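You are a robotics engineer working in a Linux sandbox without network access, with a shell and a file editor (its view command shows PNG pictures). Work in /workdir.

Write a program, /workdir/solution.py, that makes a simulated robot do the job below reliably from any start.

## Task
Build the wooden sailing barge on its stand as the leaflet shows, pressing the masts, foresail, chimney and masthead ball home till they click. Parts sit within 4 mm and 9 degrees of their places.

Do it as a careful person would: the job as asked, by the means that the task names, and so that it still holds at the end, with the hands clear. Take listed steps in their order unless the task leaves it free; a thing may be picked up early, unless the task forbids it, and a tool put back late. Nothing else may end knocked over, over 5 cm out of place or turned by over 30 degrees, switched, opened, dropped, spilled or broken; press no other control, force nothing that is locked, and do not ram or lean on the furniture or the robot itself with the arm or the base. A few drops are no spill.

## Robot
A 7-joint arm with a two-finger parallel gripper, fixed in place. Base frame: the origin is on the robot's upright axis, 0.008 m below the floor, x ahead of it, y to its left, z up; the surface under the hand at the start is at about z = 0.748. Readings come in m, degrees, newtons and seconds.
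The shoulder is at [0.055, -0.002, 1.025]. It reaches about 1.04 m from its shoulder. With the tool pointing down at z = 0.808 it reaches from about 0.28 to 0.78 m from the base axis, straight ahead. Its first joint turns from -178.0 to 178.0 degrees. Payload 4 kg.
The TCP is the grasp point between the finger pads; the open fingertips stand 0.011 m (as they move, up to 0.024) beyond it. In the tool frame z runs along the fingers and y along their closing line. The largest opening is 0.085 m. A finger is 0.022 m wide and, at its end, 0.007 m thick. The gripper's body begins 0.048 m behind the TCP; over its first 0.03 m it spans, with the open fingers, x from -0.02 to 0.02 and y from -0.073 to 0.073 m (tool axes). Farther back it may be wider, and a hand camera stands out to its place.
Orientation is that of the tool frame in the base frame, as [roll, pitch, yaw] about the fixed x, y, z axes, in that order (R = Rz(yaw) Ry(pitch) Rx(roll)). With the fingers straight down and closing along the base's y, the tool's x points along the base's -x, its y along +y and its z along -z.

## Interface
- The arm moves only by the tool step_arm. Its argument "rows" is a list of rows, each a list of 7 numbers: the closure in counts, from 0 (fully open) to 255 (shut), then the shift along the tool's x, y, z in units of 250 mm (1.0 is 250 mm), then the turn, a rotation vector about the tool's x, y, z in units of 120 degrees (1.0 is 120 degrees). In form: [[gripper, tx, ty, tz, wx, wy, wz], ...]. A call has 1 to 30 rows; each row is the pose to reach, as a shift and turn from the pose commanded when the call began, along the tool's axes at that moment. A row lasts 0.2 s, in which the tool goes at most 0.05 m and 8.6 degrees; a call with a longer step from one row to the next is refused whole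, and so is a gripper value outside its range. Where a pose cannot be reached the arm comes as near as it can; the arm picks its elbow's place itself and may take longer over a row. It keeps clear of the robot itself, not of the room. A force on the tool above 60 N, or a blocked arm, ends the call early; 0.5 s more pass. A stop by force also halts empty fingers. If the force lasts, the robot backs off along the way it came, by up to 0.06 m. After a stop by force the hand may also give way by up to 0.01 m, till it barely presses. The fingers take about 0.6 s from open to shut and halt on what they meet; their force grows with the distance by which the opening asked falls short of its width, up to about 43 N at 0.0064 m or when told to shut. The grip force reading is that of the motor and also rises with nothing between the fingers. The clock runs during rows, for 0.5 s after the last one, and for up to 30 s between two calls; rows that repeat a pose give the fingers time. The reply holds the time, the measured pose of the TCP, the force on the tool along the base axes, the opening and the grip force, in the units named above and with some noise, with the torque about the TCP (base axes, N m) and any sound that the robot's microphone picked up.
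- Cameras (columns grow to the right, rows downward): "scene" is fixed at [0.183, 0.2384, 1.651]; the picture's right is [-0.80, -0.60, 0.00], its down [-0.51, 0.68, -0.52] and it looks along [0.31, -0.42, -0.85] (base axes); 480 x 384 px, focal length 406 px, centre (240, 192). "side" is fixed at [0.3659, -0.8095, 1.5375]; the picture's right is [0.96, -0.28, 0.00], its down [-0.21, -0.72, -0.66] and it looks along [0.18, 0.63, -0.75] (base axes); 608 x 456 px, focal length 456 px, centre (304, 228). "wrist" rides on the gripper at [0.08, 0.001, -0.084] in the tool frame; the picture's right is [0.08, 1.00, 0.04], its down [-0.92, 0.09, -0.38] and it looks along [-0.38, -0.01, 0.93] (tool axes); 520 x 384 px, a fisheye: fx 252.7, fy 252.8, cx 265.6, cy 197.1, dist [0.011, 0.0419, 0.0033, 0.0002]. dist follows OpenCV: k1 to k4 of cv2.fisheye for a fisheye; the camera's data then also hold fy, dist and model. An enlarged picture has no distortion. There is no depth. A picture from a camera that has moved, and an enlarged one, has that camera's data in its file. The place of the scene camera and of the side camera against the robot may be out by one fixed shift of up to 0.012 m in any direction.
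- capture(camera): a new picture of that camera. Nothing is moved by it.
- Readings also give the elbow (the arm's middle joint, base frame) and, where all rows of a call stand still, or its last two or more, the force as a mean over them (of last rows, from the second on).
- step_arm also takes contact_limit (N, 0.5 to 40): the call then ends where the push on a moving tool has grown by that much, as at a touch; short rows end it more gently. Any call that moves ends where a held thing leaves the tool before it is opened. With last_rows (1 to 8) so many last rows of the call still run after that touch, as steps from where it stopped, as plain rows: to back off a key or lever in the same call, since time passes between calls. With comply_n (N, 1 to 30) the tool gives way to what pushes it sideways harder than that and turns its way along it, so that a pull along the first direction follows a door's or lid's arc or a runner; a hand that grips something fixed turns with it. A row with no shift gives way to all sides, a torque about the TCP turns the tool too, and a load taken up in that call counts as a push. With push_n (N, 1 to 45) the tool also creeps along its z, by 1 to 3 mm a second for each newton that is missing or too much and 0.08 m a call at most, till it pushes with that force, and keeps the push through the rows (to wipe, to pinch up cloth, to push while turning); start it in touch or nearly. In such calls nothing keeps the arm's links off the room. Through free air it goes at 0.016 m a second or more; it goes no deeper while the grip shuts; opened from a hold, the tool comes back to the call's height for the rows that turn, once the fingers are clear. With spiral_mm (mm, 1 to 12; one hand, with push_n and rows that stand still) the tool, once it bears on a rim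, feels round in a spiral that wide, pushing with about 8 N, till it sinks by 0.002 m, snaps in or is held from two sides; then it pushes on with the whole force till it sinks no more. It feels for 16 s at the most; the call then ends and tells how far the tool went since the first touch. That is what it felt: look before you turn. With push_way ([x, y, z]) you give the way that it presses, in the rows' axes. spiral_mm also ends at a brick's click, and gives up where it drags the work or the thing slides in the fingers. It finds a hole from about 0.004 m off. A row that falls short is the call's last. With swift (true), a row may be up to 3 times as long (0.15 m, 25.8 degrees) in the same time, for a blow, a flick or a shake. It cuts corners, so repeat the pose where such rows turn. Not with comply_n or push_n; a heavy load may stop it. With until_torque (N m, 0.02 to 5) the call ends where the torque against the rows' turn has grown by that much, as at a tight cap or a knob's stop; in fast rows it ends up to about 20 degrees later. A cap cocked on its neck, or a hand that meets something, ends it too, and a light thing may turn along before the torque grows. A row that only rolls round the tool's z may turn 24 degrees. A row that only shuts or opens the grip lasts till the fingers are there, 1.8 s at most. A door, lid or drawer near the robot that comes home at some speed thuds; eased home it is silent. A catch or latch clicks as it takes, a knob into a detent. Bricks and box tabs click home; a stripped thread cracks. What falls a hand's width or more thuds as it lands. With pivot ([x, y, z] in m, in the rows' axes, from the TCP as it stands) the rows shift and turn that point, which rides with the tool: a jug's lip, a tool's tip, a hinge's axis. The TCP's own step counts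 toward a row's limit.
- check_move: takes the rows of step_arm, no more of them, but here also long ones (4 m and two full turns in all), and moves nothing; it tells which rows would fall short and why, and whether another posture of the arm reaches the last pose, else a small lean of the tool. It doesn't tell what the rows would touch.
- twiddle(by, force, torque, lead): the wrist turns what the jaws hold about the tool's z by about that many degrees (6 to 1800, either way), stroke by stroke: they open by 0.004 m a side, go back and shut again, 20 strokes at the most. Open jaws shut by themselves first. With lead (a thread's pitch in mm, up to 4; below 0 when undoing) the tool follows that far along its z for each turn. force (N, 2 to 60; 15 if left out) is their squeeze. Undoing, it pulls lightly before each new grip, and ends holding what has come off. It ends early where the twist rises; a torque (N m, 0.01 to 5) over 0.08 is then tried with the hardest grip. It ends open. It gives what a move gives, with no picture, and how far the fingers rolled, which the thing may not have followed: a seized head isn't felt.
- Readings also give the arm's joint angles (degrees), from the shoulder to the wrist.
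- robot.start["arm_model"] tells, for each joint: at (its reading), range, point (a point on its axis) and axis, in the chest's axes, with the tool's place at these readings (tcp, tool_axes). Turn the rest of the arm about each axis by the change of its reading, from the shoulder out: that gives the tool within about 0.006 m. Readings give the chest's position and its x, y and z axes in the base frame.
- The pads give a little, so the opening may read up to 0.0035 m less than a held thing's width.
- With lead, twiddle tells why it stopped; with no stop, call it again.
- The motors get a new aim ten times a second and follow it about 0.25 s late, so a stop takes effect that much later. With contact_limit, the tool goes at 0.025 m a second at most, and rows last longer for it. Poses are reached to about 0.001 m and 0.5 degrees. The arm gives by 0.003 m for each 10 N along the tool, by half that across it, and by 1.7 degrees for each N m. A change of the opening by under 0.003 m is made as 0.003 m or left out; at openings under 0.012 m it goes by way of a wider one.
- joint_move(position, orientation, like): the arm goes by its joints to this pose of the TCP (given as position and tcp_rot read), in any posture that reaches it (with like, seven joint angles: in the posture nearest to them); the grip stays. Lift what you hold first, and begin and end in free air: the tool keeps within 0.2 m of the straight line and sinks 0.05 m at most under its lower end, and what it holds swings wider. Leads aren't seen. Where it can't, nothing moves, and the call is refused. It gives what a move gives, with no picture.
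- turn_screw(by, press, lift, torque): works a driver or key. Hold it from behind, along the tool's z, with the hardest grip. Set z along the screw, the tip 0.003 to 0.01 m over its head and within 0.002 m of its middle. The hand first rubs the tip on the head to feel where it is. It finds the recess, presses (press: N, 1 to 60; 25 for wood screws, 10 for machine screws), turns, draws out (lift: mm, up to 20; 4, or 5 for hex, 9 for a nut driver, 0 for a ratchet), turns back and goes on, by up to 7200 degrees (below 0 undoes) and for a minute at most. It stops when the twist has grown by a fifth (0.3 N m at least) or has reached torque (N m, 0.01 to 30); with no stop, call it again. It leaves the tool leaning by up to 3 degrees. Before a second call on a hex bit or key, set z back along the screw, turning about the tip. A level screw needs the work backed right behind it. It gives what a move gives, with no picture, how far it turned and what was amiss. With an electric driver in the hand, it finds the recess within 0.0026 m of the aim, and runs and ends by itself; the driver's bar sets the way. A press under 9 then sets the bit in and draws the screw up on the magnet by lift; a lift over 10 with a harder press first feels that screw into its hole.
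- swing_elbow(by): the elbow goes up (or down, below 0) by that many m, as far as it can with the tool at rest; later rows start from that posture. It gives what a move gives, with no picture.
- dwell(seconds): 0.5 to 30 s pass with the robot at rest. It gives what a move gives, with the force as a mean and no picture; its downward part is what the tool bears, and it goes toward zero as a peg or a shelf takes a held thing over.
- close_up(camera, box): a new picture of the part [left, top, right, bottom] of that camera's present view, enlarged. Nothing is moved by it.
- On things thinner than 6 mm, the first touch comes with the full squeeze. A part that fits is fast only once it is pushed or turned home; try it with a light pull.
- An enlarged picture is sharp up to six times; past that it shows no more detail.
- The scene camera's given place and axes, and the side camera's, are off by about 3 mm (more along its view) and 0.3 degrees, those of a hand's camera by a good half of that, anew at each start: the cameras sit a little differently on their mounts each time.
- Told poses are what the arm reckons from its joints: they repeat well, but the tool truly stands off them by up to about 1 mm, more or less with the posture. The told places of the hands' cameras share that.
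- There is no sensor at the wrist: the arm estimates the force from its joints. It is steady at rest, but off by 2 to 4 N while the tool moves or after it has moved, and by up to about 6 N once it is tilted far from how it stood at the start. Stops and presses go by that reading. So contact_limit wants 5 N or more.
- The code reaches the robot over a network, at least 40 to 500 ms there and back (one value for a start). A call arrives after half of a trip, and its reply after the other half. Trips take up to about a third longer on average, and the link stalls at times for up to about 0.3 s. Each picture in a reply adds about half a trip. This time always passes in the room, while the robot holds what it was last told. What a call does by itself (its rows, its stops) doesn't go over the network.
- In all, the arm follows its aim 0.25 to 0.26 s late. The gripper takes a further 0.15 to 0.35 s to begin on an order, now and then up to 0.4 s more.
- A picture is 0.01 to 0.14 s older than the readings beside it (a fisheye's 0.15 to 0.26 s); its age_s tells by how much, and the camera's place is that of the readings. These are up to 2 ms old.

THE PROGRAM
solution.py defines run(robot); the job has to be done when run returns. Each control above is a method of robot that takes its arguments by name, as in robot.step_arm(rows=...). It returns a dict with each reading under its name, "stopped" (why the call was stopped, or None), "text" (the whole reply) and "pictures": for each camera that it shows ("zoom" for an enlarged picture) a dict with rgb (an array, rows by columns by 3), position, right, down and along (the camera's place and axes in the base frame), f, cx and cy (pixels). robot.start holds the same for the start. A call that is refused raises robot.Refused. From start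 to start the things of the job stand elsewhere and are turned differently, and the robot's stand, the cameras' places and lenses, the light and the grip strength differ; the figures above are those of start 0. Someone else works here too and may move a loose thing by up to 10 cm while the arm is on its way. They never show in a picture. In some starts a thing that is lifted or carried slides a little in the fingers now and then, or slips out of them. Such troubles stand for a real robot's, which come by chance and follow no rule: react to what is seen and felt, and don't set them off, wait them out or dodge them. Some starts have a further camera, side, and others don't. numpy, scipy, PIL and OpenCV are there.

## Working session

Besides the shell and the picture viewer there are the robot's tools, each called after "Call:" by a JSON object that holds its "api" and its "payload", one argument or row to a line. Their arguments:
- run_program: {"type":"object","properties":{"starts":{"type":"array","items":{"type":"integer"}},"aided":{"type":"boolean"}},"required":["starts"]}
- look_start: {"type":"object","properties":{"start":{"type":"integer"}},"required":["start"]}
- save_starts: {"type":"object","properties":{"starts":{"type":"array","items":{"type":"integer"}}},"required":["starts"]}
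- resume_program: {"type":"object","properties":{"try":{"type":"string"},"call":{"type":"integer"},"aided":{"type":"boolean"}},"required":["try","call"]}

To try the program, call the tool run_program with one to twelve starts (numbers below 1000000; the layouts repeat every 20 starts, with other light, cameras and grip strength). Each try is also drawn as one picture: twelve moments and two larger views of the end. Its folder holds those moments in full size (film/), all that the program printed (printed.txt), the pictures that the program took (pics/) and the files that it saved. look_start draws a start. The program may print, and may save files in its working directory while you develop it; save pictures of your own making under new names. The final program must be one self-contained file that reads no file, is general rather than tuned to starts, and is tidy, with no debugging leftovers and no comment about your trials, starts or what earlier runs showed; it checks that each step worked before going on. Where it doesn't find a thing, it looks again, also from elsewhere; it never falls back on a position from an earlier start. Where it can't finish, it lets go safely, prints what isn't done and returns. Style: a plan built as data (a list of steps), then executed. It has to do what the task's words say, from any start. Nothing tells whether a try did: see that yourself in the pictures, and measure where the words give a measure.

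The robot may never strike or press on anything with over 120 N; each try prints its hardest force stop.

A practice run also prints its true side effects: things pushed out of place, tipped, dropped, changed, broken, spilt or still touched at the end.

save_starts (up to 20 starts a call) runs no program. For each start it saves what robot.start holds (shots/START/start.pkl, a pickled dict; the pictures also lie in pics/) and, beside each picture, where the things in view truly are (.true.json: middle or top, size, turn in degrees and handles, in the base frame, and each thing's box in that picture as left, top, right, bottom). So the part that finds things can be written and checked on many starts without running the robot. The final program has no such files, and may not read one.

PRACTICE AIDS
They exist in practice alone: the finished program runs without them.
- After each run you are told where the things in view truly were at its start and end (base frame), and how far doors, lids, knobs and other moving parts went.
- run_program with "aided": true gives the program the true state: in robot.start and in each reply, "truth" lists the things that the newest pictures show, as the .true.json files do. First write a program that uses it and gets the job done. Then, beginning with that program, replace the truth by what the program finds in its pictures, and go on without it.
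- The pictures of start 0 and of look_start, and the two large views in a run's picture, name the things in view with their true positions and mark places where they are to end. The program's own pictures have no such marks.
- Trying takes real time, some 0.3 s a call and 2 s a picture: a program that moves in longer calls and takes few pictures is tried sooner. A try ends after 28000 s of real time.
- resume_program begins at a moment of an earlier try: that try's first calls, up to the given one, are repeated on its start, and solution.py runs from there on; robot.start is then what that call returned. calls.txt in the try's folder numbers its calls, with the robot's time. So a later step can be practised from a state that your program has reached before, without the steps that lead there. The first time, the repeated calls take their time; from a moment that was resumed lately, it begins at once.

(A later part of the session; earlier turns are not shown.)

Call:
{"api": "run_program", "payload": {
  "starts": [122,123,124,125,126,127,128,129,130,131,133,134]
}}

```text
start 122: the program ran to its end; ended at 1549 s after 991 calls; force stops 0; side effects: none; picture: runs/042_start122/film.png
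truly, at the start (base frame, m): rudder middle [0.4, 0.256, 0.76], turned -86.0 degrees; leeboard middle [0.439, 0.224, 0.755], turned 99.0 degrees; leeboard middle [0.42, -0.288, 0.75], turned 81.0 degrees; deck cabin middle [0.483, 0.37, 0.754], turned 156.0 degrees; long hatch cover middle [0.445, 0.057, 0.761], turned 81.0 degrees; toy barrel middle [0.354, -0.06, 0.75], turned -6.0 degrees; toy barrel middle [0.428, -0.177, 0.747], turned -102.0 degrees; toy barrel middle [0.375, -0.181, 0.75], turned 167.0 degrees; toy barrel middle [0.374, 0.015, 0.75], turned 127.0 degrees; short hatch cover middle [0.426, -0.104, 0.757], turned -137.0 degrees; lifebuoy middle [0.365, 0.106, 0.743], turned 98.0 degrees; windlass middle [0.479, -0.355, 0.748], turned -60.0 degrees; topsail middle [0.737, 0.05, 0.76], turned -107.0 degrees; stove chimney middle [0.377, 0.196, 0.746], turned 40.0 degrees; small mast middle [0.702, 0.27, 0.797], turned -88.0 degrees; main mast middle [0.718, -0.241, 0.83], turned -88.0 degrees
truly, at the end (base frame, m): rudder middle [0.629, 0.171, 0.789], turned -88.0 degrees; leeboard middle [0.593, 0.019, 0.789], turned -88.0 degrees; leeboard middle [0.676, 0.022, 0.789], turned -88.0 degrees; deck cabin middle [0.632, 0.09, 0.811], turned 93.0 degrees; long hatch cover middle [0.634, 0.02, 0.81], turned 92.0 degrees; toy barrel middle [0.633, 0.031, 0.822], turned 110.0 degrees; toy barrel middle [0.633, 0.053, 0.822], turned -55.0 degrees; toy barrel middle [0.634, 0.009, 0.822], turned -31.0 degrees; toy barrel middle [0.635, -0.013, 0.822], turned -136.0 degrees; short hatch cover middle [0.639, -0.078, 0.809], turned -88.0 degrees; lifebuoy middle [0.639, -0.077, 0.816], turned -179.0 degrees; windlass middle [0.64, -0.112, 0.805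], turned 92.0 degrees; topsail middle [0.636, -0.005, 0.938], turned -88.0 degrees; stove chimney middle [0.632, 0.09, 0.829], turned 17.0 degrees; small mast middle [0.63, 0.15, 0.846], turned -88.0 degrees; main mast middle [0.635, 0.007, 0.881], turned -88.0 degrees
TROUBLE windlass it is no longer where it was
TROUBLE main mast what the fingers took is not loose
TROUBLE main mast it is no longer where it was
The barge is built.
calls 991 real 2401 cpu 200

start 123: the program ran to its end; ended at 4217 s after 2073 calls; force stops 0; side effects: none; picture: runs/042_start123/film.png
truly, at the start (base frame, m): rudder middle [0.483, 0.179, 0.766], turned 77.0 degrees; leeboard middle [0.511, 0.315, 0.758], turned 91.0 degrees; leeboard middle [0.523, -0.372, 0.749], turned -16.0 degrees; deck cabin middle [0.562, 0.122, 0.768], turned -51.0 degrees; long hatch cover middle [0.483, 0.072, 0.763], turned 167.0 degrees; toy barrel middle [0.459, -0.02, 0.755], turned -35.0 degrees; toy barrel middle [0.604, -0.195, 0.764], turned 12.0 degrees; toy barrel middle [0.501, -0.025, 0.755], turned -66.0 degrees; toy barrel middle [0.656, -0.122, 0.764], turned -159.0 degrees; short hatch cover middle [0.64, -0.231, 0.766], turned 112.0 degrees; lifebuoy middle [0.435, -0.078, 0.749], turned 104.0 degrees; windlass middle [0.583, 0.013, 0.762], turned 2.0 degrees; topsail middle [0.645, 0.211, 0.766], turned -81.0 degrees; stove chimney middle [0.538, 0.223, 0.76], turned -19.0 degrees; small mast middle [0.794, 0.258, 0.803], turned -89.0 degrees; main mast middle [0.801, -0.258, 0.837], turned -89.0 degrees
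truly, at the end (base frame, m): rudder middle [0.731, 0.156, 0.795], turned -89.0 degrees; leeboard middle [0.69, 0.003, 0.795], turned -89.0 degrees; leeboard middle [0.773, 0.004, 0.795], turned -89.0 degrees; deck cabin middle [0.731, 0.074, 0.817], turned -91.0 degrees; long hatch cover middle [0.732, 0.003, 0.816], turned 91.0 degrees; toy barrel middle [0.731, -0.009, 0.828], turned 27.0 degrees; toy barrel middle [0.731, 0.013, 0.828], turned 56.0 degrees; toy barrel middle [0.731, 0.036, 0.828], turned -34.0 degrees; toy barrel middle [0.731, -0.031, 0.828], turned 105.0 degrees; short hatch cover middle [0.733, -0.094, 0.815], turned 91.0 degrees; lifebuoy middle [0.733, -0.094, 0.822], turned -163.0 degrees; windlass middle [0.733, -0.13, 0.811], turned 90.0 degrees; topsail middle [0.732, -0.021, 0.946], turned -89.0 degrees; stove chimney middle [0.731, 0.074, 0.835], turned 34.0 degrees; small mast middle [0.731, 0.135, 0.853], turned -90.0 degrees; main mast middle [0.732, -0.009, 0.887], turned -89.0 degrees
TROUBLE barrel it slipped out of the fingers
TROUBLE chimney it slipped out of the fingers
GONE deck cabin
TROUBLE chimney an earlier part has left its seat
TROUBLE chimney it is no longer where it was
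TROUBLE chimney it does not click home
TROUBLE chimney it does not click home
TROUBLE chimney it does not click home
TROUBLE chimney it does not click home
TROUBLE chimney it does not click home
TROUBLE chimney it does not click home
TROUBLE chimney it does not click home
TROUBLE chimney it does not click home
TROUBLE chimney it does not click home
TROUBLE chimney it does not click home
The barge is built.
calls 2073 real 10130 cpu 268

start 124: the program ran to its end; ended at 1711 s after 954 calls; force stops 0; side effects: none; picture: runs/042_start124/film.png
truly, at the start (base frame, m): rudder middle [0.557, 0.13, 0.772], turned -100.0 degrees; leeboard middle [0.592, 0.239, 0.758], turned 32.0 degrees; leeboard middle [0.41, -0.158, 0.746], turned -43.0 degrees; deck cabin middle [0.49, 0.07, 0.765], turned 169.0 degrees; long hatch cover middle [0.469, -0.064, 0.764], turned 158.0 degrees; toy barrel middle [0.407, 0.064, 0.752], turned 32.0 degrees; toy barrel middle [0.566, -0.329, 0.761], turned 50.0 degrees; toy barrel middle [0.61, -0.251, 0.761], turned 145.0 degrees; toy barrel middle [0.514, 0.004, 0.761], turned -23.0 degrees; short hatch cover middle [0.371, -0.256, 0.755], turned -15.0 degrees; lifebuoy middle [0.576, -0.419, 0.746], turned -106.0 degrees; windlass middle [0.479, -0.222, 0.759], turned -11.0 degrees; topsail middle [0.687, 0.218, 0.764], turned 53.0 degrees; stove chimney middle [0.444, 0.228, 0.748], turned -159.0 degrees; small mast middle [0.755, 0.201, 0.801], turned -92.0 degrees; main mast middle [0.74, -0.323, 0.835], turned -92.0 degrees
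truly, at the end (base frame, m): rudder middle [0.676, 0.104, 0.792], turned -92.0 degrees; leeboard middle [0.629, -0.05, 0.793], turned -92.0 degrees; leeboard middle [0.714, -0.052, 0.793], turned -92.0 degrees; deck cabin middle [0.674, 0.02, 0.815], turned -91.0 degrees; long hatch cover middle [0.671, -0.052, 0.814], turned -91.0 degrees; toy barrel middle [0.671, -0.063, 0.826], turned 152.0 degrees; toy barrel middle [0.672, -0.041, 0.826], turned -76.0 degrees; toy barrel middle [0.672, -0.018, 0.826], turned 69.0 degrees; toy barrel middle [0.67, -0.086, 0.826], turned 118.0 degrees; short hatch cover middle [0.669, -0.151, 0.813], turned 88.0 degrees; lifebuoy middle [0.669, -0.152, 0.82], turned 73.0 degrees; windlass middle [0.667, -0.188, 0.809], turned 88.0 degrees; topsail middle [0.671, -0.077, 0.946], turned -91.0 degrees; stove chimney middle [0.674, 0.02, 0.834], turned 114.0 degrees; small mast middle [0.675, 0.082, 0.852], turned -91.0 degrees; main mast middle [0.671, -0.064, 0.887], turned -91.0 degrees
TROUBLE starboard leeboard it slipped out of the fingers
TROUBLE barrel it slipped out of the fingers
GONE starboard leeboard
TROUBLE chimney an earlier part has left its seat
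The barge is built.
calls 954 real 2754 cpu 196

start 125: the program ran to its end; ended at 1283 s after 701 calls; force stops 0; side effects: none; picture: runs/042_start125/film.png
truly, at the start (base frame, m): rudder middle [0.57, 0.086, 0.77], turned 114.0 degrees; leeboard middle [0.471, 0.099, 0.754], turned 99.0 degrees; leeboard middle [0.651, -0.367, 0.757], turned 25.0 degrees; deck cabin middle [0.533, 0.251, 0.76], turned 0.0 degrees; long hatch cover middle [0.393, -0.182, 0.754], turned 83.0 degrees; toy barrel middle [0.63, -0.005, 0.76], turned 50.0 degrees; toy barrel middle [0.494, -0.065, 0.751], turned 98.0 degrees; toy barrel middle [0.456, -0.122, 0.751], turned 122.0 degrees; toy barrel middle [0.531, -0.36, 0.751], turned -9.0 degrees; short hatch cover middle [0.541, -0.182, 0.762], turned 15.0 degrees; lifebuoy middle [0.6, -0.211, 0.754], turned -155.0 degrees; windlass middle [0.584, -0.462, 0.75], turned -113.0 degrees; topsail middle [0.696, 0.134, 0.762], turned 40.0 degrees; stove chimney middle [0.474, 0.196, 0.747], turned -3.0 degrees; small mast middle [0.764, 0.183, 0.799], turned -84.0 degrees; main mast middle [0.82, -0.325, 0.832], turned -84.0 degrees
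truly, at the end (base frame, m): rudder middle [0.701, 0.078, 0.791], turned -84.0 degrees; leeboard middle [0.676, -0.077, 0.791], turned -84.0 degrees; leeboard middle [0.758, -0.068, 0.791], turned -84.0 degrees; deck cabin middle [0.709, -0.003, 0.813], turned 96.0 degrees; long hatch cover middle [0.717, -0.073, 0.811], turned -84.0 degrees; toy barrel middle [0.719, -0.083, 0.824], turned -41.0 degrees; toy barrel middle [0.716, -0.061, 0.824], turned 47.0 degrees; toy barrel middle [0.714, -0.039, 0.824], turned 74.0 degrees; toy barrel middle [0.721, -0.106, 0.824], turned 88.0 degrees; short hatch cover middle [0.728, -0.168, 0.811], turned 96.0 degrees; lifebuoy middle [0.729, -0.168, 0.818], turned 126.0 degrees; windlass middle [0.732, -0.204, 0.807], turned -84.0 degrees; topsail middle [0.719, -0.097, 0.94], turned -83.0 degrees; stove chimney middle [0.709, -0.003, 0.831], turned 57.0 degrees; small mast middle [0.703, 0.057, 0.848], turned -83.0 degrees; main mast middle [0.718, -0.085, 0.882], turned -84.0 degrees
TROUBLE windlass the fingers did not close on it squarely
TROUBLE windlass it is no longer where it was
The barge is built.
calls 701 real 2151 cpu 162

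start 126: the program ran to its end; ended at 1084 s after 644 calls; force stops 0; side effects: none; picture: runs/042_start126/film.png
truly, at the start (base frame, m): rudder middle [0.622, 0.152, 0.768], turned 12.0 degrees; leeboard middle [0.595, 0.07, 0.76], turned 5.0 degrees; leeboard middle [0.428, -0.4, 0.748], turned -34.0 degrees; deck cabin middle [0.511, 0.059, 0.767], turned 158.0 degrees; long hatch cover middle [0.448, -0.199, 0.763], turned 156.0 degrees; toy barrel middle [0.402, -0.111, 0.754], turned 49.0 degrees; toy barrel middle [0.415, -0.047, 0.754], turned 71.0 degrees; toy barrel middle [0.494, -0.337, 0.763], turned -44.0 degrees; toy barrel middle [0.533, -0.333, 0.763], turned -102.0 degrees; short hatch cover middle [0.592, -0.384, 0.765], turned -53.0 degrees; lifebuoy middle [0.472, -0.493, 0.748], turned -10.0 degrees; windlass middle [0.565, -0.446, 0.761], turned -56.0 degrees; topsail middle [0.686, 0.083, 0.766], turned 148.0 degrees; stove chimney middle [0.445, 0.187, 0.75], turned 65.0 degrees; small mast middle [0.76, 0.124, 0.803], turned -91.0 degrees; main mast middle [0.75, -0.401, 0.837], turned -91.0 degrees
truly, at the end (base frame, m): rudder middle [0.68, 0.025, 0.795], turned -91.0 degrees; leeboard middle [0.635, -0.129, 0.795], turned -91.0 degrees; leeboard middle [0.72, -0.13, 0.795], turned -91.0 degrees; deck cabin middle [0.679, -0.058, 0.818], turned 89.0 degrees; long hatch cover middle [0.678, -0.13, 0.816], turned 89.0 degrees; toy barrel middle [0.678, -0.165, 0.829], turned 2.0 degrees; toy barrel middle [0.678, -0.142, 0.829], turned 27.0 degrees; toy barrel middle [0.679, -0.097, 0.829], turned 164.0 degrees; toy barrel middle [0.679, -0.119, 0.829], turned -44.0 degrees; short hatch cover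 middle [0.677, -0.23, 0.816], turned -91.0 degrees; lifebuoy middle [0.678, -0.23, 0.822], turned 13.0 degrees; windlass middle [0.677, -0.267, 0.811], turned -91.0 degrees; topsail middle [0.677, -0.156, 0.948], turned -91.0 degrees; stove chimney middle [0.679, -0.058, 0.836], turned -1.0 degrees; small mast middle [0.679, 0.003, 0.854], turned -91.0 degrees; main mast middle [0.678, -0.143, 0.889], turned -91.0 degrees
The barge is built.
calls 644 real 1827 cpu 114

start 127: the program ran to its end; ended at 975 s after 636 calls; force stops 0; side effects: none; picture: runs/042_start127/film.png
truly, at the start (base frame, m): rudder middle [0.536, 0.317, 0.778], turned 53.0 degrees; leeboard middle [0.572, 0.423, 0.753], turned -129.0 degrees; leeboard middle [0.559, -0.223, 0.765], turned 6.0 degrees; deck cabin middle [0.386, 0.216, 0.764], turned -36.0 degrees; long hatch cover middle [0.509, 0.082, 0.771], turned 104.0 degrees; toy barrel middle [0.585, 0.147, 0.768], turned -151.0 degrees; toy barrel middle [0.553, -0.124, 0.768], turned 70.0 degrees; toy barrel middle [0.468, 0.163, 0.759], turned -165.0 degrees; toy barrel middle [0.503, -0.012, 0.768], turned 177.0 degrees; short hatch cover middle [0.489, -0.31, 0.766], turned -12.0 degrees; lifebuoy middle [0.538, -0.065, 0.762], turned 4.0 degrees; windlass middle [0.496, -0.16, 0.766], turned 22.0 degrees; topsail middle [0.682, 0.292, 0.77], turned -155.0 degrees; stove chimney middle [0.627, 0.338, 0.764], turned -129.0 degrees; small mast middle [0.774, 0.295, 0.807], turned -93.0 degrees; main mast middle [0.748, -0.226, 0.842], turned -93.0 degrees
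truly, at the end (base frame, m): rudder middle [0.693, 0.2, 0.799], turned -93.0 degrees; leeboard middle [0.643, 0.048, 0.799], turned -93.0 degrees; leeboard middle [0.728, 0.043, 0.799], turned -93.0 degrees; deck cabin middle [0.689, 0.116, 0.822], turned -93.0 degrees; long hatch cover middle [0.685, 0.044, 0.82], turned 87.0 degrees; toy barrel middle [0.684, 0.033, 0.833], turned -167.0 degrees; toy barrel middle [0.684, 0.011, 0.833], turned 87.0 degrees; toy barrel middle [0.687, 0.078, 0.833], turned -59.0 degrees; toy barrel middle [0.685, 0.055, 0.833], turned 170.0 degrees; short hatch cover middle [0.681, -0.054, 0.82], turned 87.0 degrees; lifebuoy middle [0.681, -0.054, 0.827], turned -35.0 degrees; windlass middle [0.679, -0.09, 0.816], turned 87.0 degrees; topsail middle [0.684, 0.02, 0.952], turned -93.0 degrees; stove chimney middle [0.689, 0.116, 0.84], turned 27.0 degrees; small mast middle [0.692, 0.178, 0.858], turned -93.0 degrees; main mast middle [0.685, 0.032, 0.893], turned -93.0 degrees
TROUBLE deck cabin it is no longer where it was
The barge is built.
calls 636 real 1756 cpu 152

start 128: the program ran to its end; ended at 1248 s after 764 calls; force stops 0; side effects: none; picture: runs/042_start128/film.png
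truly, at the start (base frame, m): rudder middle [0.671, 0.081, 0.763], turned -59.0 degrees; leeboard middle [0.489, 0.106, 0.741], turned 0.0 degrees; leeboard middle [0.597, -0.495, 0.745], turned 174.0 degrees; deck cabin middle [0.695, 0.158, 0.757], turned -131.0 degrees; long hatch cover middle [0.558, -0.066, 0.756], turned 161.0 degrees; toy barrel middle [0.535, -0.22, 0.753], turned 38.0 degrees; toy barrel middle [0.48, -0.222, 0.744], turned -179.0 degrees; toy barrel middle [0.567, -0.136, 0.753], turned 107.0 degrees; toy barrel middle [0.515, -0.157, 0.741], turned -112.0 degrees; short hatch cover middle [0.42, -0.42, 0.746], turned 96.0 degrees; lifebuoy middle [0.647, -0.371, 0.746], turned 45.0 degrees; windlass middle [0.439, -0.325, 0.742], turned -54.0 degrees; topsail middle [0.755, 0.115, 0.755], turned -1.0 degrees; stove chimney middle [0.577, 0.191, 0.748], turned 60.0 degrees; small mast middle [0.837, 0.132, 0.793], turned -94.0 degrees; main mast middle [0.799, -0.402, 0.828], turned -94.0 degrees
truly, at the end (base frame, m): rudder middle [0.752, 0.036, 0.785], turned -94.0 degrees; leeboard middle [0.698, -0.118, 0.785], turned -94.0 degrees; leeboard middle [0.784, -0.124, 0.785], turned -94.0 degrees; deck cabin middle [0.746, -0.049, 0.808], turned -94.0 degrees; long hatch cover middle [0.742, -0.122, 0.807], turned 86.0 degrees; toy barrel middle [0.743, -0.11, 0.819], turned -40.0 degrees; toy barrel middle [0.741, -0.133, 0.819], turned 11.0 degrees; toy barrel middle [0.74, -0.156, 0.819], turned -28.0 degrees; toy barrel middle [0.744, -0.087, 0.819], turned 85.0 degrees; short hatch cover middle [0.735, -0.223, 0.806], turned -94.0 degrees; lifebuoy middle [0.735, -0.222, 0.813], turned 85.0 degrees; windlass middle [0.732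, -0.26, 0.802], turned 86.0 degrees; topsail middle [0.739, -0.147, 0.942], turned -94.0 degrees; stove chimney middle [0.746, -0.049, 0.827], turned 9.0 degrees; small mast middle [0.75, 0.014, 0.845], turned -94.0 degrees; main mast middle [0.74, -0.135, 0.881], turned -94.0 degrees
The barge is built.
calls 764 real 2122 cpu 144

start 129: the program ran to its end; ended at 1236 s after 693 calls; force stops 0; side effects: none; picture: runs/042_start129/film.png
truly, at the start (base frame, m): rudder middle [0.599, 0.153, 0.773], turned 161.0 degrees; leeboard middle [0.624, 0.328, 0.75], turned 130.0 degrees; leeboard middle [0.538, -0.296, 0.759], turned 31.0 degrees; deck cabin middle [0.529, 0.17, 0.766], turned 143.0 degrees; long hatch cover middle [0.617, -0.084, 0.765], turned 72.0 degrees; toy barrel middle [0.466, -0.082, 0.753], turned -30.0 degrees; toy barrel middle [0.484, -0.24, 0.751], turned -130.0 degrees; toy barrel middle [0.648, -0.259, 0.762], turned -156.0 degrees; toy barrel middle [0.524, -0.052, 0.762], turned -110.0 degrees; short hatch cover middle [0.6, -0.191, 0.764], turned 19.0 degrees; lifebuoy middle [0.536, -0.157, 0.755], turned -8.0 degrees; windlass middle [0.413, 0.009, 0.751], turned 7.0 degrees; topsail middle [0.699, 0.251, 0.765], turned -140.0 degrees; stove chimney middle [0.453, 0.261, 0.749], turned -138.0 degrees; small mast middle [0.785, 0.26, 0.803], turned -87.0 degrees; main mast middle [0.812, -0.284, 0.839], turned -87.0 degrees
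truly, at the end (base frame, m): rudder middle [0.709, 0.152, 0.795], turned -87.0 degrees; leeboard middle [0.674, -0.011, 0.795], turned -87.0 degrees; leeboard middle [0.762, -0.006, 0.795], turned -87.0 degrees; deck cabin middle [0.713, 0.065, 0.818], turned 93.0 degrees; long hatch cover middle [0.717, -0.009, 0.817], turned -87.0 degrees; toy barrel middle [0.717, 0.003, 0.83], turned -7.0 degrees; toy barrel middle [0.716, 0.025, 0.83], turned 18.0 degrees; toy barrel middle [0.718, -0.022, 0.83], turned 142.0 degrees; toy barrel middle [0.719, -0.045, 0.83], turned 115.0 degrees; short hatch cover middle [0.723, -0.113, 0.816], turned -87.0 degrees; lifebuoy middle [0.723, -0.113, 0.823], turned -159.0 degrees; windlass middle [0.726, -0.15, 0.812], turned 94.0 degrees; topsail middle [0.719, -0.035, 0.954], turned -86.0 degrees; stove chimney middle [0.713, 0.065, 0.837], turned -54.0 degrees; small mast middle [0.71, 0.129, 0.856], turned -87.0 degrees; main mast middle [0.718, -0.022, 0.892], turned -86.0 degrees
TROUBLE port leeboard it slipped out of the fingers
The barge is built.
calls 693 real 2055 cpu 163

start 130: the program ran to its end; ended at 1021 s after 569 calls; force stops 0; side effects: none; picture: runs/042_start130/film.png
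truly, at the start (base frame, m): rudder middle [0.598, -0.009, 0.77], turned 60.0 degrees; leeboard middle [0.519, 0.153, 0.758], turned -171.0 degrees; leeboard middle [0.535, -0.33, 0.758], turned -174.0 degrees; deck cabin middle [0.489, 0.033, 0.761], turned 69.0 degrees; long hatch cover middle [0.483, -0.091, 0.761], turned -25.0 degrees; toy barrel middle [0.391, -0.158, 0.752], turned -75.0 degrees; toy barrel middle [0.533, -0.012, 0.76], turned -169.0 degrees; toy barrel middle [0.453, -0.335, 0.752], turned -175.0 degrees; toy barrel middle [0.503, -0.514, 0.752], turned -152.0 degrees; short hatch cover middle [0.373, -0.237, 0.754], turned -165.0 degrees; lifebuoy middle [0.489, -0.401, 0.754], turned -114.0 degrees; windlass middle [0.567, -0.232, 0.758], turned 171.0 degrees; topsail middle [0.755, 0.039, 0.763], turned -44.0 degrees; stove chimney middle [0.64, 0.213, 0.748], turned -162.0 degrees; small mast middle [0.778, 0.102, 0.798], turned -94.0 degrees; main mast middle [0.743, -0.4, 0.831], turned -94.0 degrees
truly, at the end (base frame, m): rudder middle [0.698, 0.012, 0.79], turned -94.0 degrees; leeboard middle [0.647, -0.133, 0.791], turned -94.0 degrees; leeboard middle [0.728, -0.139, 0.791], turned -94.0 degrees; deck cabin middle [0.692, -0.068, 0.812], turned 86.0 degrees; long hatch cover middle [0.688, -0.137, 0.811], turned 86.0 degrees; toy barrel middle [0.687, -0.148, 0.823], turned -1.0 degrees; toy barrel middle [0.686, -0.17, 0.823], turned -170.0 degrees; toy barrel middle [0.691, -0.105, 0.823], turned -143.0 degrees; toy barrel middle [0.689, -0.127, 0.823], turned 177.0 degrees; short hatch cover middle [0.681, -0.231, 0.81], turned -94.0 degrees; lifebuoy middle [0.681, -0.232, 0.817], turned -21.0 degrees; windlass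 middle [0.679, -0.266, 0.806], turned -94.0 degrees; topsail middle [0.364, -0.387, 0.754], turned 45.0 degrees; stove chimney middle [0.615, -0.284, 0.756], turned 137.0 degrees; small mast middle [0.778, 0.102, 0.798], turned -94.0 degrees; main mast middle [0.743, -0.4, 0.831], turned -94.0 degrees
TROUBLE chimney it slipped out of the fingers
Stopped: it is not to be found. Not done: chimney, foresail, main mast, small mast, topsail, masthead ball.
calls 569 real 1558 cpu 120

start 131: the program ran to its end; ended at 1198 s after 575 calls; force stops 0; side effects: none; picture: runs/042_start131/film.png
truly, at the start (base frame, m): rudder middle [0.6, 0.193, 0.778], turned 29.0 degrees; leeboard middle [0.476, 0.147, 0.753], turned 159.0 degrees; leeboard middle [0.584, -0.313, 0.764], turned 18.0 degrees; deck cabin middle [0.519, 0.055, 0.769], turned 51.0 degrees; long hatch cover middle [0.459, -0.068, 0.762], turned -87.0 degrees; toy barrel middle [0.646, -0.063, 0.767], turned -130.0 degrees; toy barrel middle [0.658, -0.308, 0.767], turned 26.0 degrees; toy barrel middle [0.633, -0.099, 0.767], turned 32.0 degrees; toy barrel middle [0.576, -0.178, 0.767], turned 33.0 degrees; short hatch cover middle [0.591, -0.028, 0.77], turned 60.0 degrees; lifebuoy middle [0.613, -0.206, 0.761], turned 173.0 degrees; windlass middle [0.569, -0.463, 0.757], turned -162.0 degrees; topsail middle [0.732, 0.095, 0.77], turned 3.0 degrees; stove chimney middle [0.637, 0.098, 0.763], turned -173.0 degrees; small mast middle [0.802, 0.177, 0.807], turned -84.0 degrees; main mast middle [0.853, -0.339, 0.841], turned -84.0 degrees
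truly, at the end (base frame, m): rudder middle [0.736, 0.071, 0.799], turned -84.0 degrees; leeboard middle [0.709, -0.085, 0.799], turned -84.0 degrees; leeboard middle [0.793, -0.077, 0.799], turned -84.0 degrees; deck cabin middle [0.745, -0.011, 0.821], turned 95.0 degrees; long hatch cover middle [0.751, -0.082, 0.82], turned -84.0 degrees; toy barrel middle [0.751, -0.071, 0.832], turned -39.0 degrees; toy barrel middle [0.755, -0.116, 0.832], turned -61.0 degrees; toy barrel middle [0.753, -0.094, 0.832], turned -159.0 degrees; toy barrel middle [0.748, -0.048, 0.832], turned -143.0 degrees; short hatch cover middle [0.761, -0.18, 0.819], turned 95.0 degrees; lifebuoy middle [0.761, -0.18, 0.826], turned -179.0 degrees; windlass middle [0.765, -0.216, 0.815], turned 96.0 degrees; topsail middle [0.465, -0.252, 0.761], turned 45.0 degrees; stove chimney middle [0.637, 0.098, 0.763], turned -173.0 degrees; small mast middle [0.802, 0.177, 0.807], turned -84.0 degrees; main mast middle [0.853, -0.339, 0.841], turned -84.0 degrees
Stopped: it is not to be found. Not done: chimney, foresail, main mast, small mast, topsail, masthead ball.
calls 575 real 1789 cpu 187

start 133: the program ran to its end; ended at 1088 s after 647 calls; force stops 0; side effects: none; picture: runs/042_start133/film.png
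truly, at the start (base frame, m): rudder middle [0.54, 0.343, 0.767], turned 161.0 degrees; leeboard middle [0.482, 0.464, 0.749], turned 42.0 degrees; leeboard middle [0.571, 0.101, 0.754], turned 9.0 degrees; deck cabin middle [0.391, 0.281, 0.752], turned -65.0 degrees; long hatch cover middle [0.449, 0.102, 0.751], turned 72.0 degrees; toy barrel middle [0.494, -0.049, 0.748], turned 80.0 degrees; toy barrel middle [0.559, 0.017, 0.756], turned 89.0 degrees; toy barrel middle [0.575, 0.225, 0.756], turned 179.0 degrees; toy barrel middle [0.586, -0.035, 0.756], turned -74.0 degrees; short hatch cover middle [0.68, -0.117, 0.759], turned 151.0 degrees; lifebuoy middle [0.571, 0.057, 0.75], turned -9.0 degrees; windlass middle [0.5, 0.259, 0.746], turned -163.0 degrees; topsail middle [0.7, 0.438, 0.759], turned -140.0 degrees; stove chimney middle [0.493, 0.358, 0.744], turned -159.0 degrees; small mast middle [0.769, 0.453, 0.795], turned -84.0 degrees; main mast middle [0.827, -0.059, 0.829], turned -84.0 degrees
truly, at the end (base frame, m): rudder middle [0.706, 0.347, 0.787], turned -84.0 degrees; leeboard middle [0.681, 0.191, 0.788], turned -84.0 degrees; leeboard middle [0.764, 0.201, 0.788], turned -84.0 degrees; deck cabin middle [0.715, 0.266, 0.81], turned 97.0 degrees; long hatch cover middle [0.723, 0.195, 0.808], turned -84.0 degrees; toy barrel middle [0.727, 0.162, 0.821], turned -71.0 degrees; toy barrel middle [0.72, 0.228, 0.821], turned -50.0 degrees; toy barrel middle [0.722, 0.205, 0.821], turned 22.0 degrees; toy barrel middle [0.725, 0.184, 0.821], turned -62.0 degrees; short hatch cover middle [0.734, 0.099, 0.808], turned -83.0 degrees; lifebuoy middle [0.734, 0.098, 0.815], turned -154.0 degrees; windlass middle [0.738, 0.063, 0.804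], turned 96.0 degrees; topsail middle [0.725, 0.171, 0.938], turned -84.0 degrees; stove chimney middle [0.715, 0.266, 0.828], turned 67.0 degrees; small mast middle [0.708, 0.326, 0.845], turned -84.0 degrees; main mast middle [0.724, 0.183, 0.88], turned -84.0 degrees
The barge is built.
calls 647 real 1914 cpu 130

start 134: the program ran to its end; ended at 1270 s after 740 calls; force stops 0; side effects: none; picture: runs/042_start134/film.png
truly, at the start (base frame, m): rudder middle [0.512, 0.156, 0.766], turned 92.0 degrees; leeboard middle [0.496, 0.064, 0.749], turned 115.0 degrees; leeboard middle [0.466, -0.114, 0.749], turned -64.0 degrees; deck cabin middle [0.587, 0.043, 0.769], turned 172.0 degrees; long hatch cover middle [0.427, -0.285, 0.758], turned -91.0 degrees; toy barrel middle [0.598, -0.202, 0.764], turned -80.0 degrees; toy barrel middle [0.561, -0.115, 0.764], turned -135.0 degrees; toy barrel middle [0.528, -0.291, 0.764], turned -148.0 degrees; toy barrel middle [0.543, -0.165, 0.764], turned 163.0 degrees; short hatch cover middle [0.462, -0.388, 0.758], turned 77.0 degrees; lifebuoy middle [0.65, -0.393, 0.758], turned -7.0 degrees; windlass middle [0.529, -0.454, 0.753], turned -84.0 degrees; topsail middle [0.734, 0.151, 0.767], turned -132.0 degrees; stove chimney middle [0.629, 0.148, 0.76], turned 11.0 degrees; small mast middle [0.841, 0.153, 0.805], turned -95.0 degrees; main mast middle [0.797, -0.38, 0.84], turned -95.0 degrees
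truly, at the end (base frame, m): rudder middle [0.752, 0.058, 0.796], turned -94.0 degrees; leeboard middle [0.698, -0.096, 0.797], turned -94.0 degrees; leeboard middle [0.784, -0.102, 0.796], turned -94.0 degrees; deck cabin middle [0.746, -0.027, 0.82], turned -94.0 degrees; long hatch cover middle [0.74, -0.1, 0.818], turned -94.0 degrees; toy barrel middle [0.739, -0.112, 0.831], turned 150.0 degrees; toy barrel middle [0.737, -0.135, 0.831], turned 97.0 degrees; toy barrel middle [0.743, -0.065, 0.831], turned 57.0 degrees; toy barrel middle [0.741, -0.089, 0.831], turned 179.0 degrees; short hatch cover middle [0.733, -0.201, 0.818], turned 86.0 degrees; lifebuoy middle [0.733, -0.201, 0.825], turned -7.0 degrees; windlass middle [0.731, -0.238, 0.813], turned -94.0 degrees; topsail middle [0.739, -0.125, 0.952], turned -94.0 degrees; stove chimney middle [0.746, -0.027, 0.838], turned 26.0 degrees; small mast middle [0.751, 0.036, 0.856], turned -94.0 degrees; main mast middle [0.74, -0.113, 0.892], turned -94.0 degrees
TROUBLE topsail it slipped out of the fingers
TROUBLE deck cabin the fingers did not close on it squarely
TROUBLE deck cabin it is no longer where it was
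The barge is built.
calls 740 real 2199 cpu 146
```

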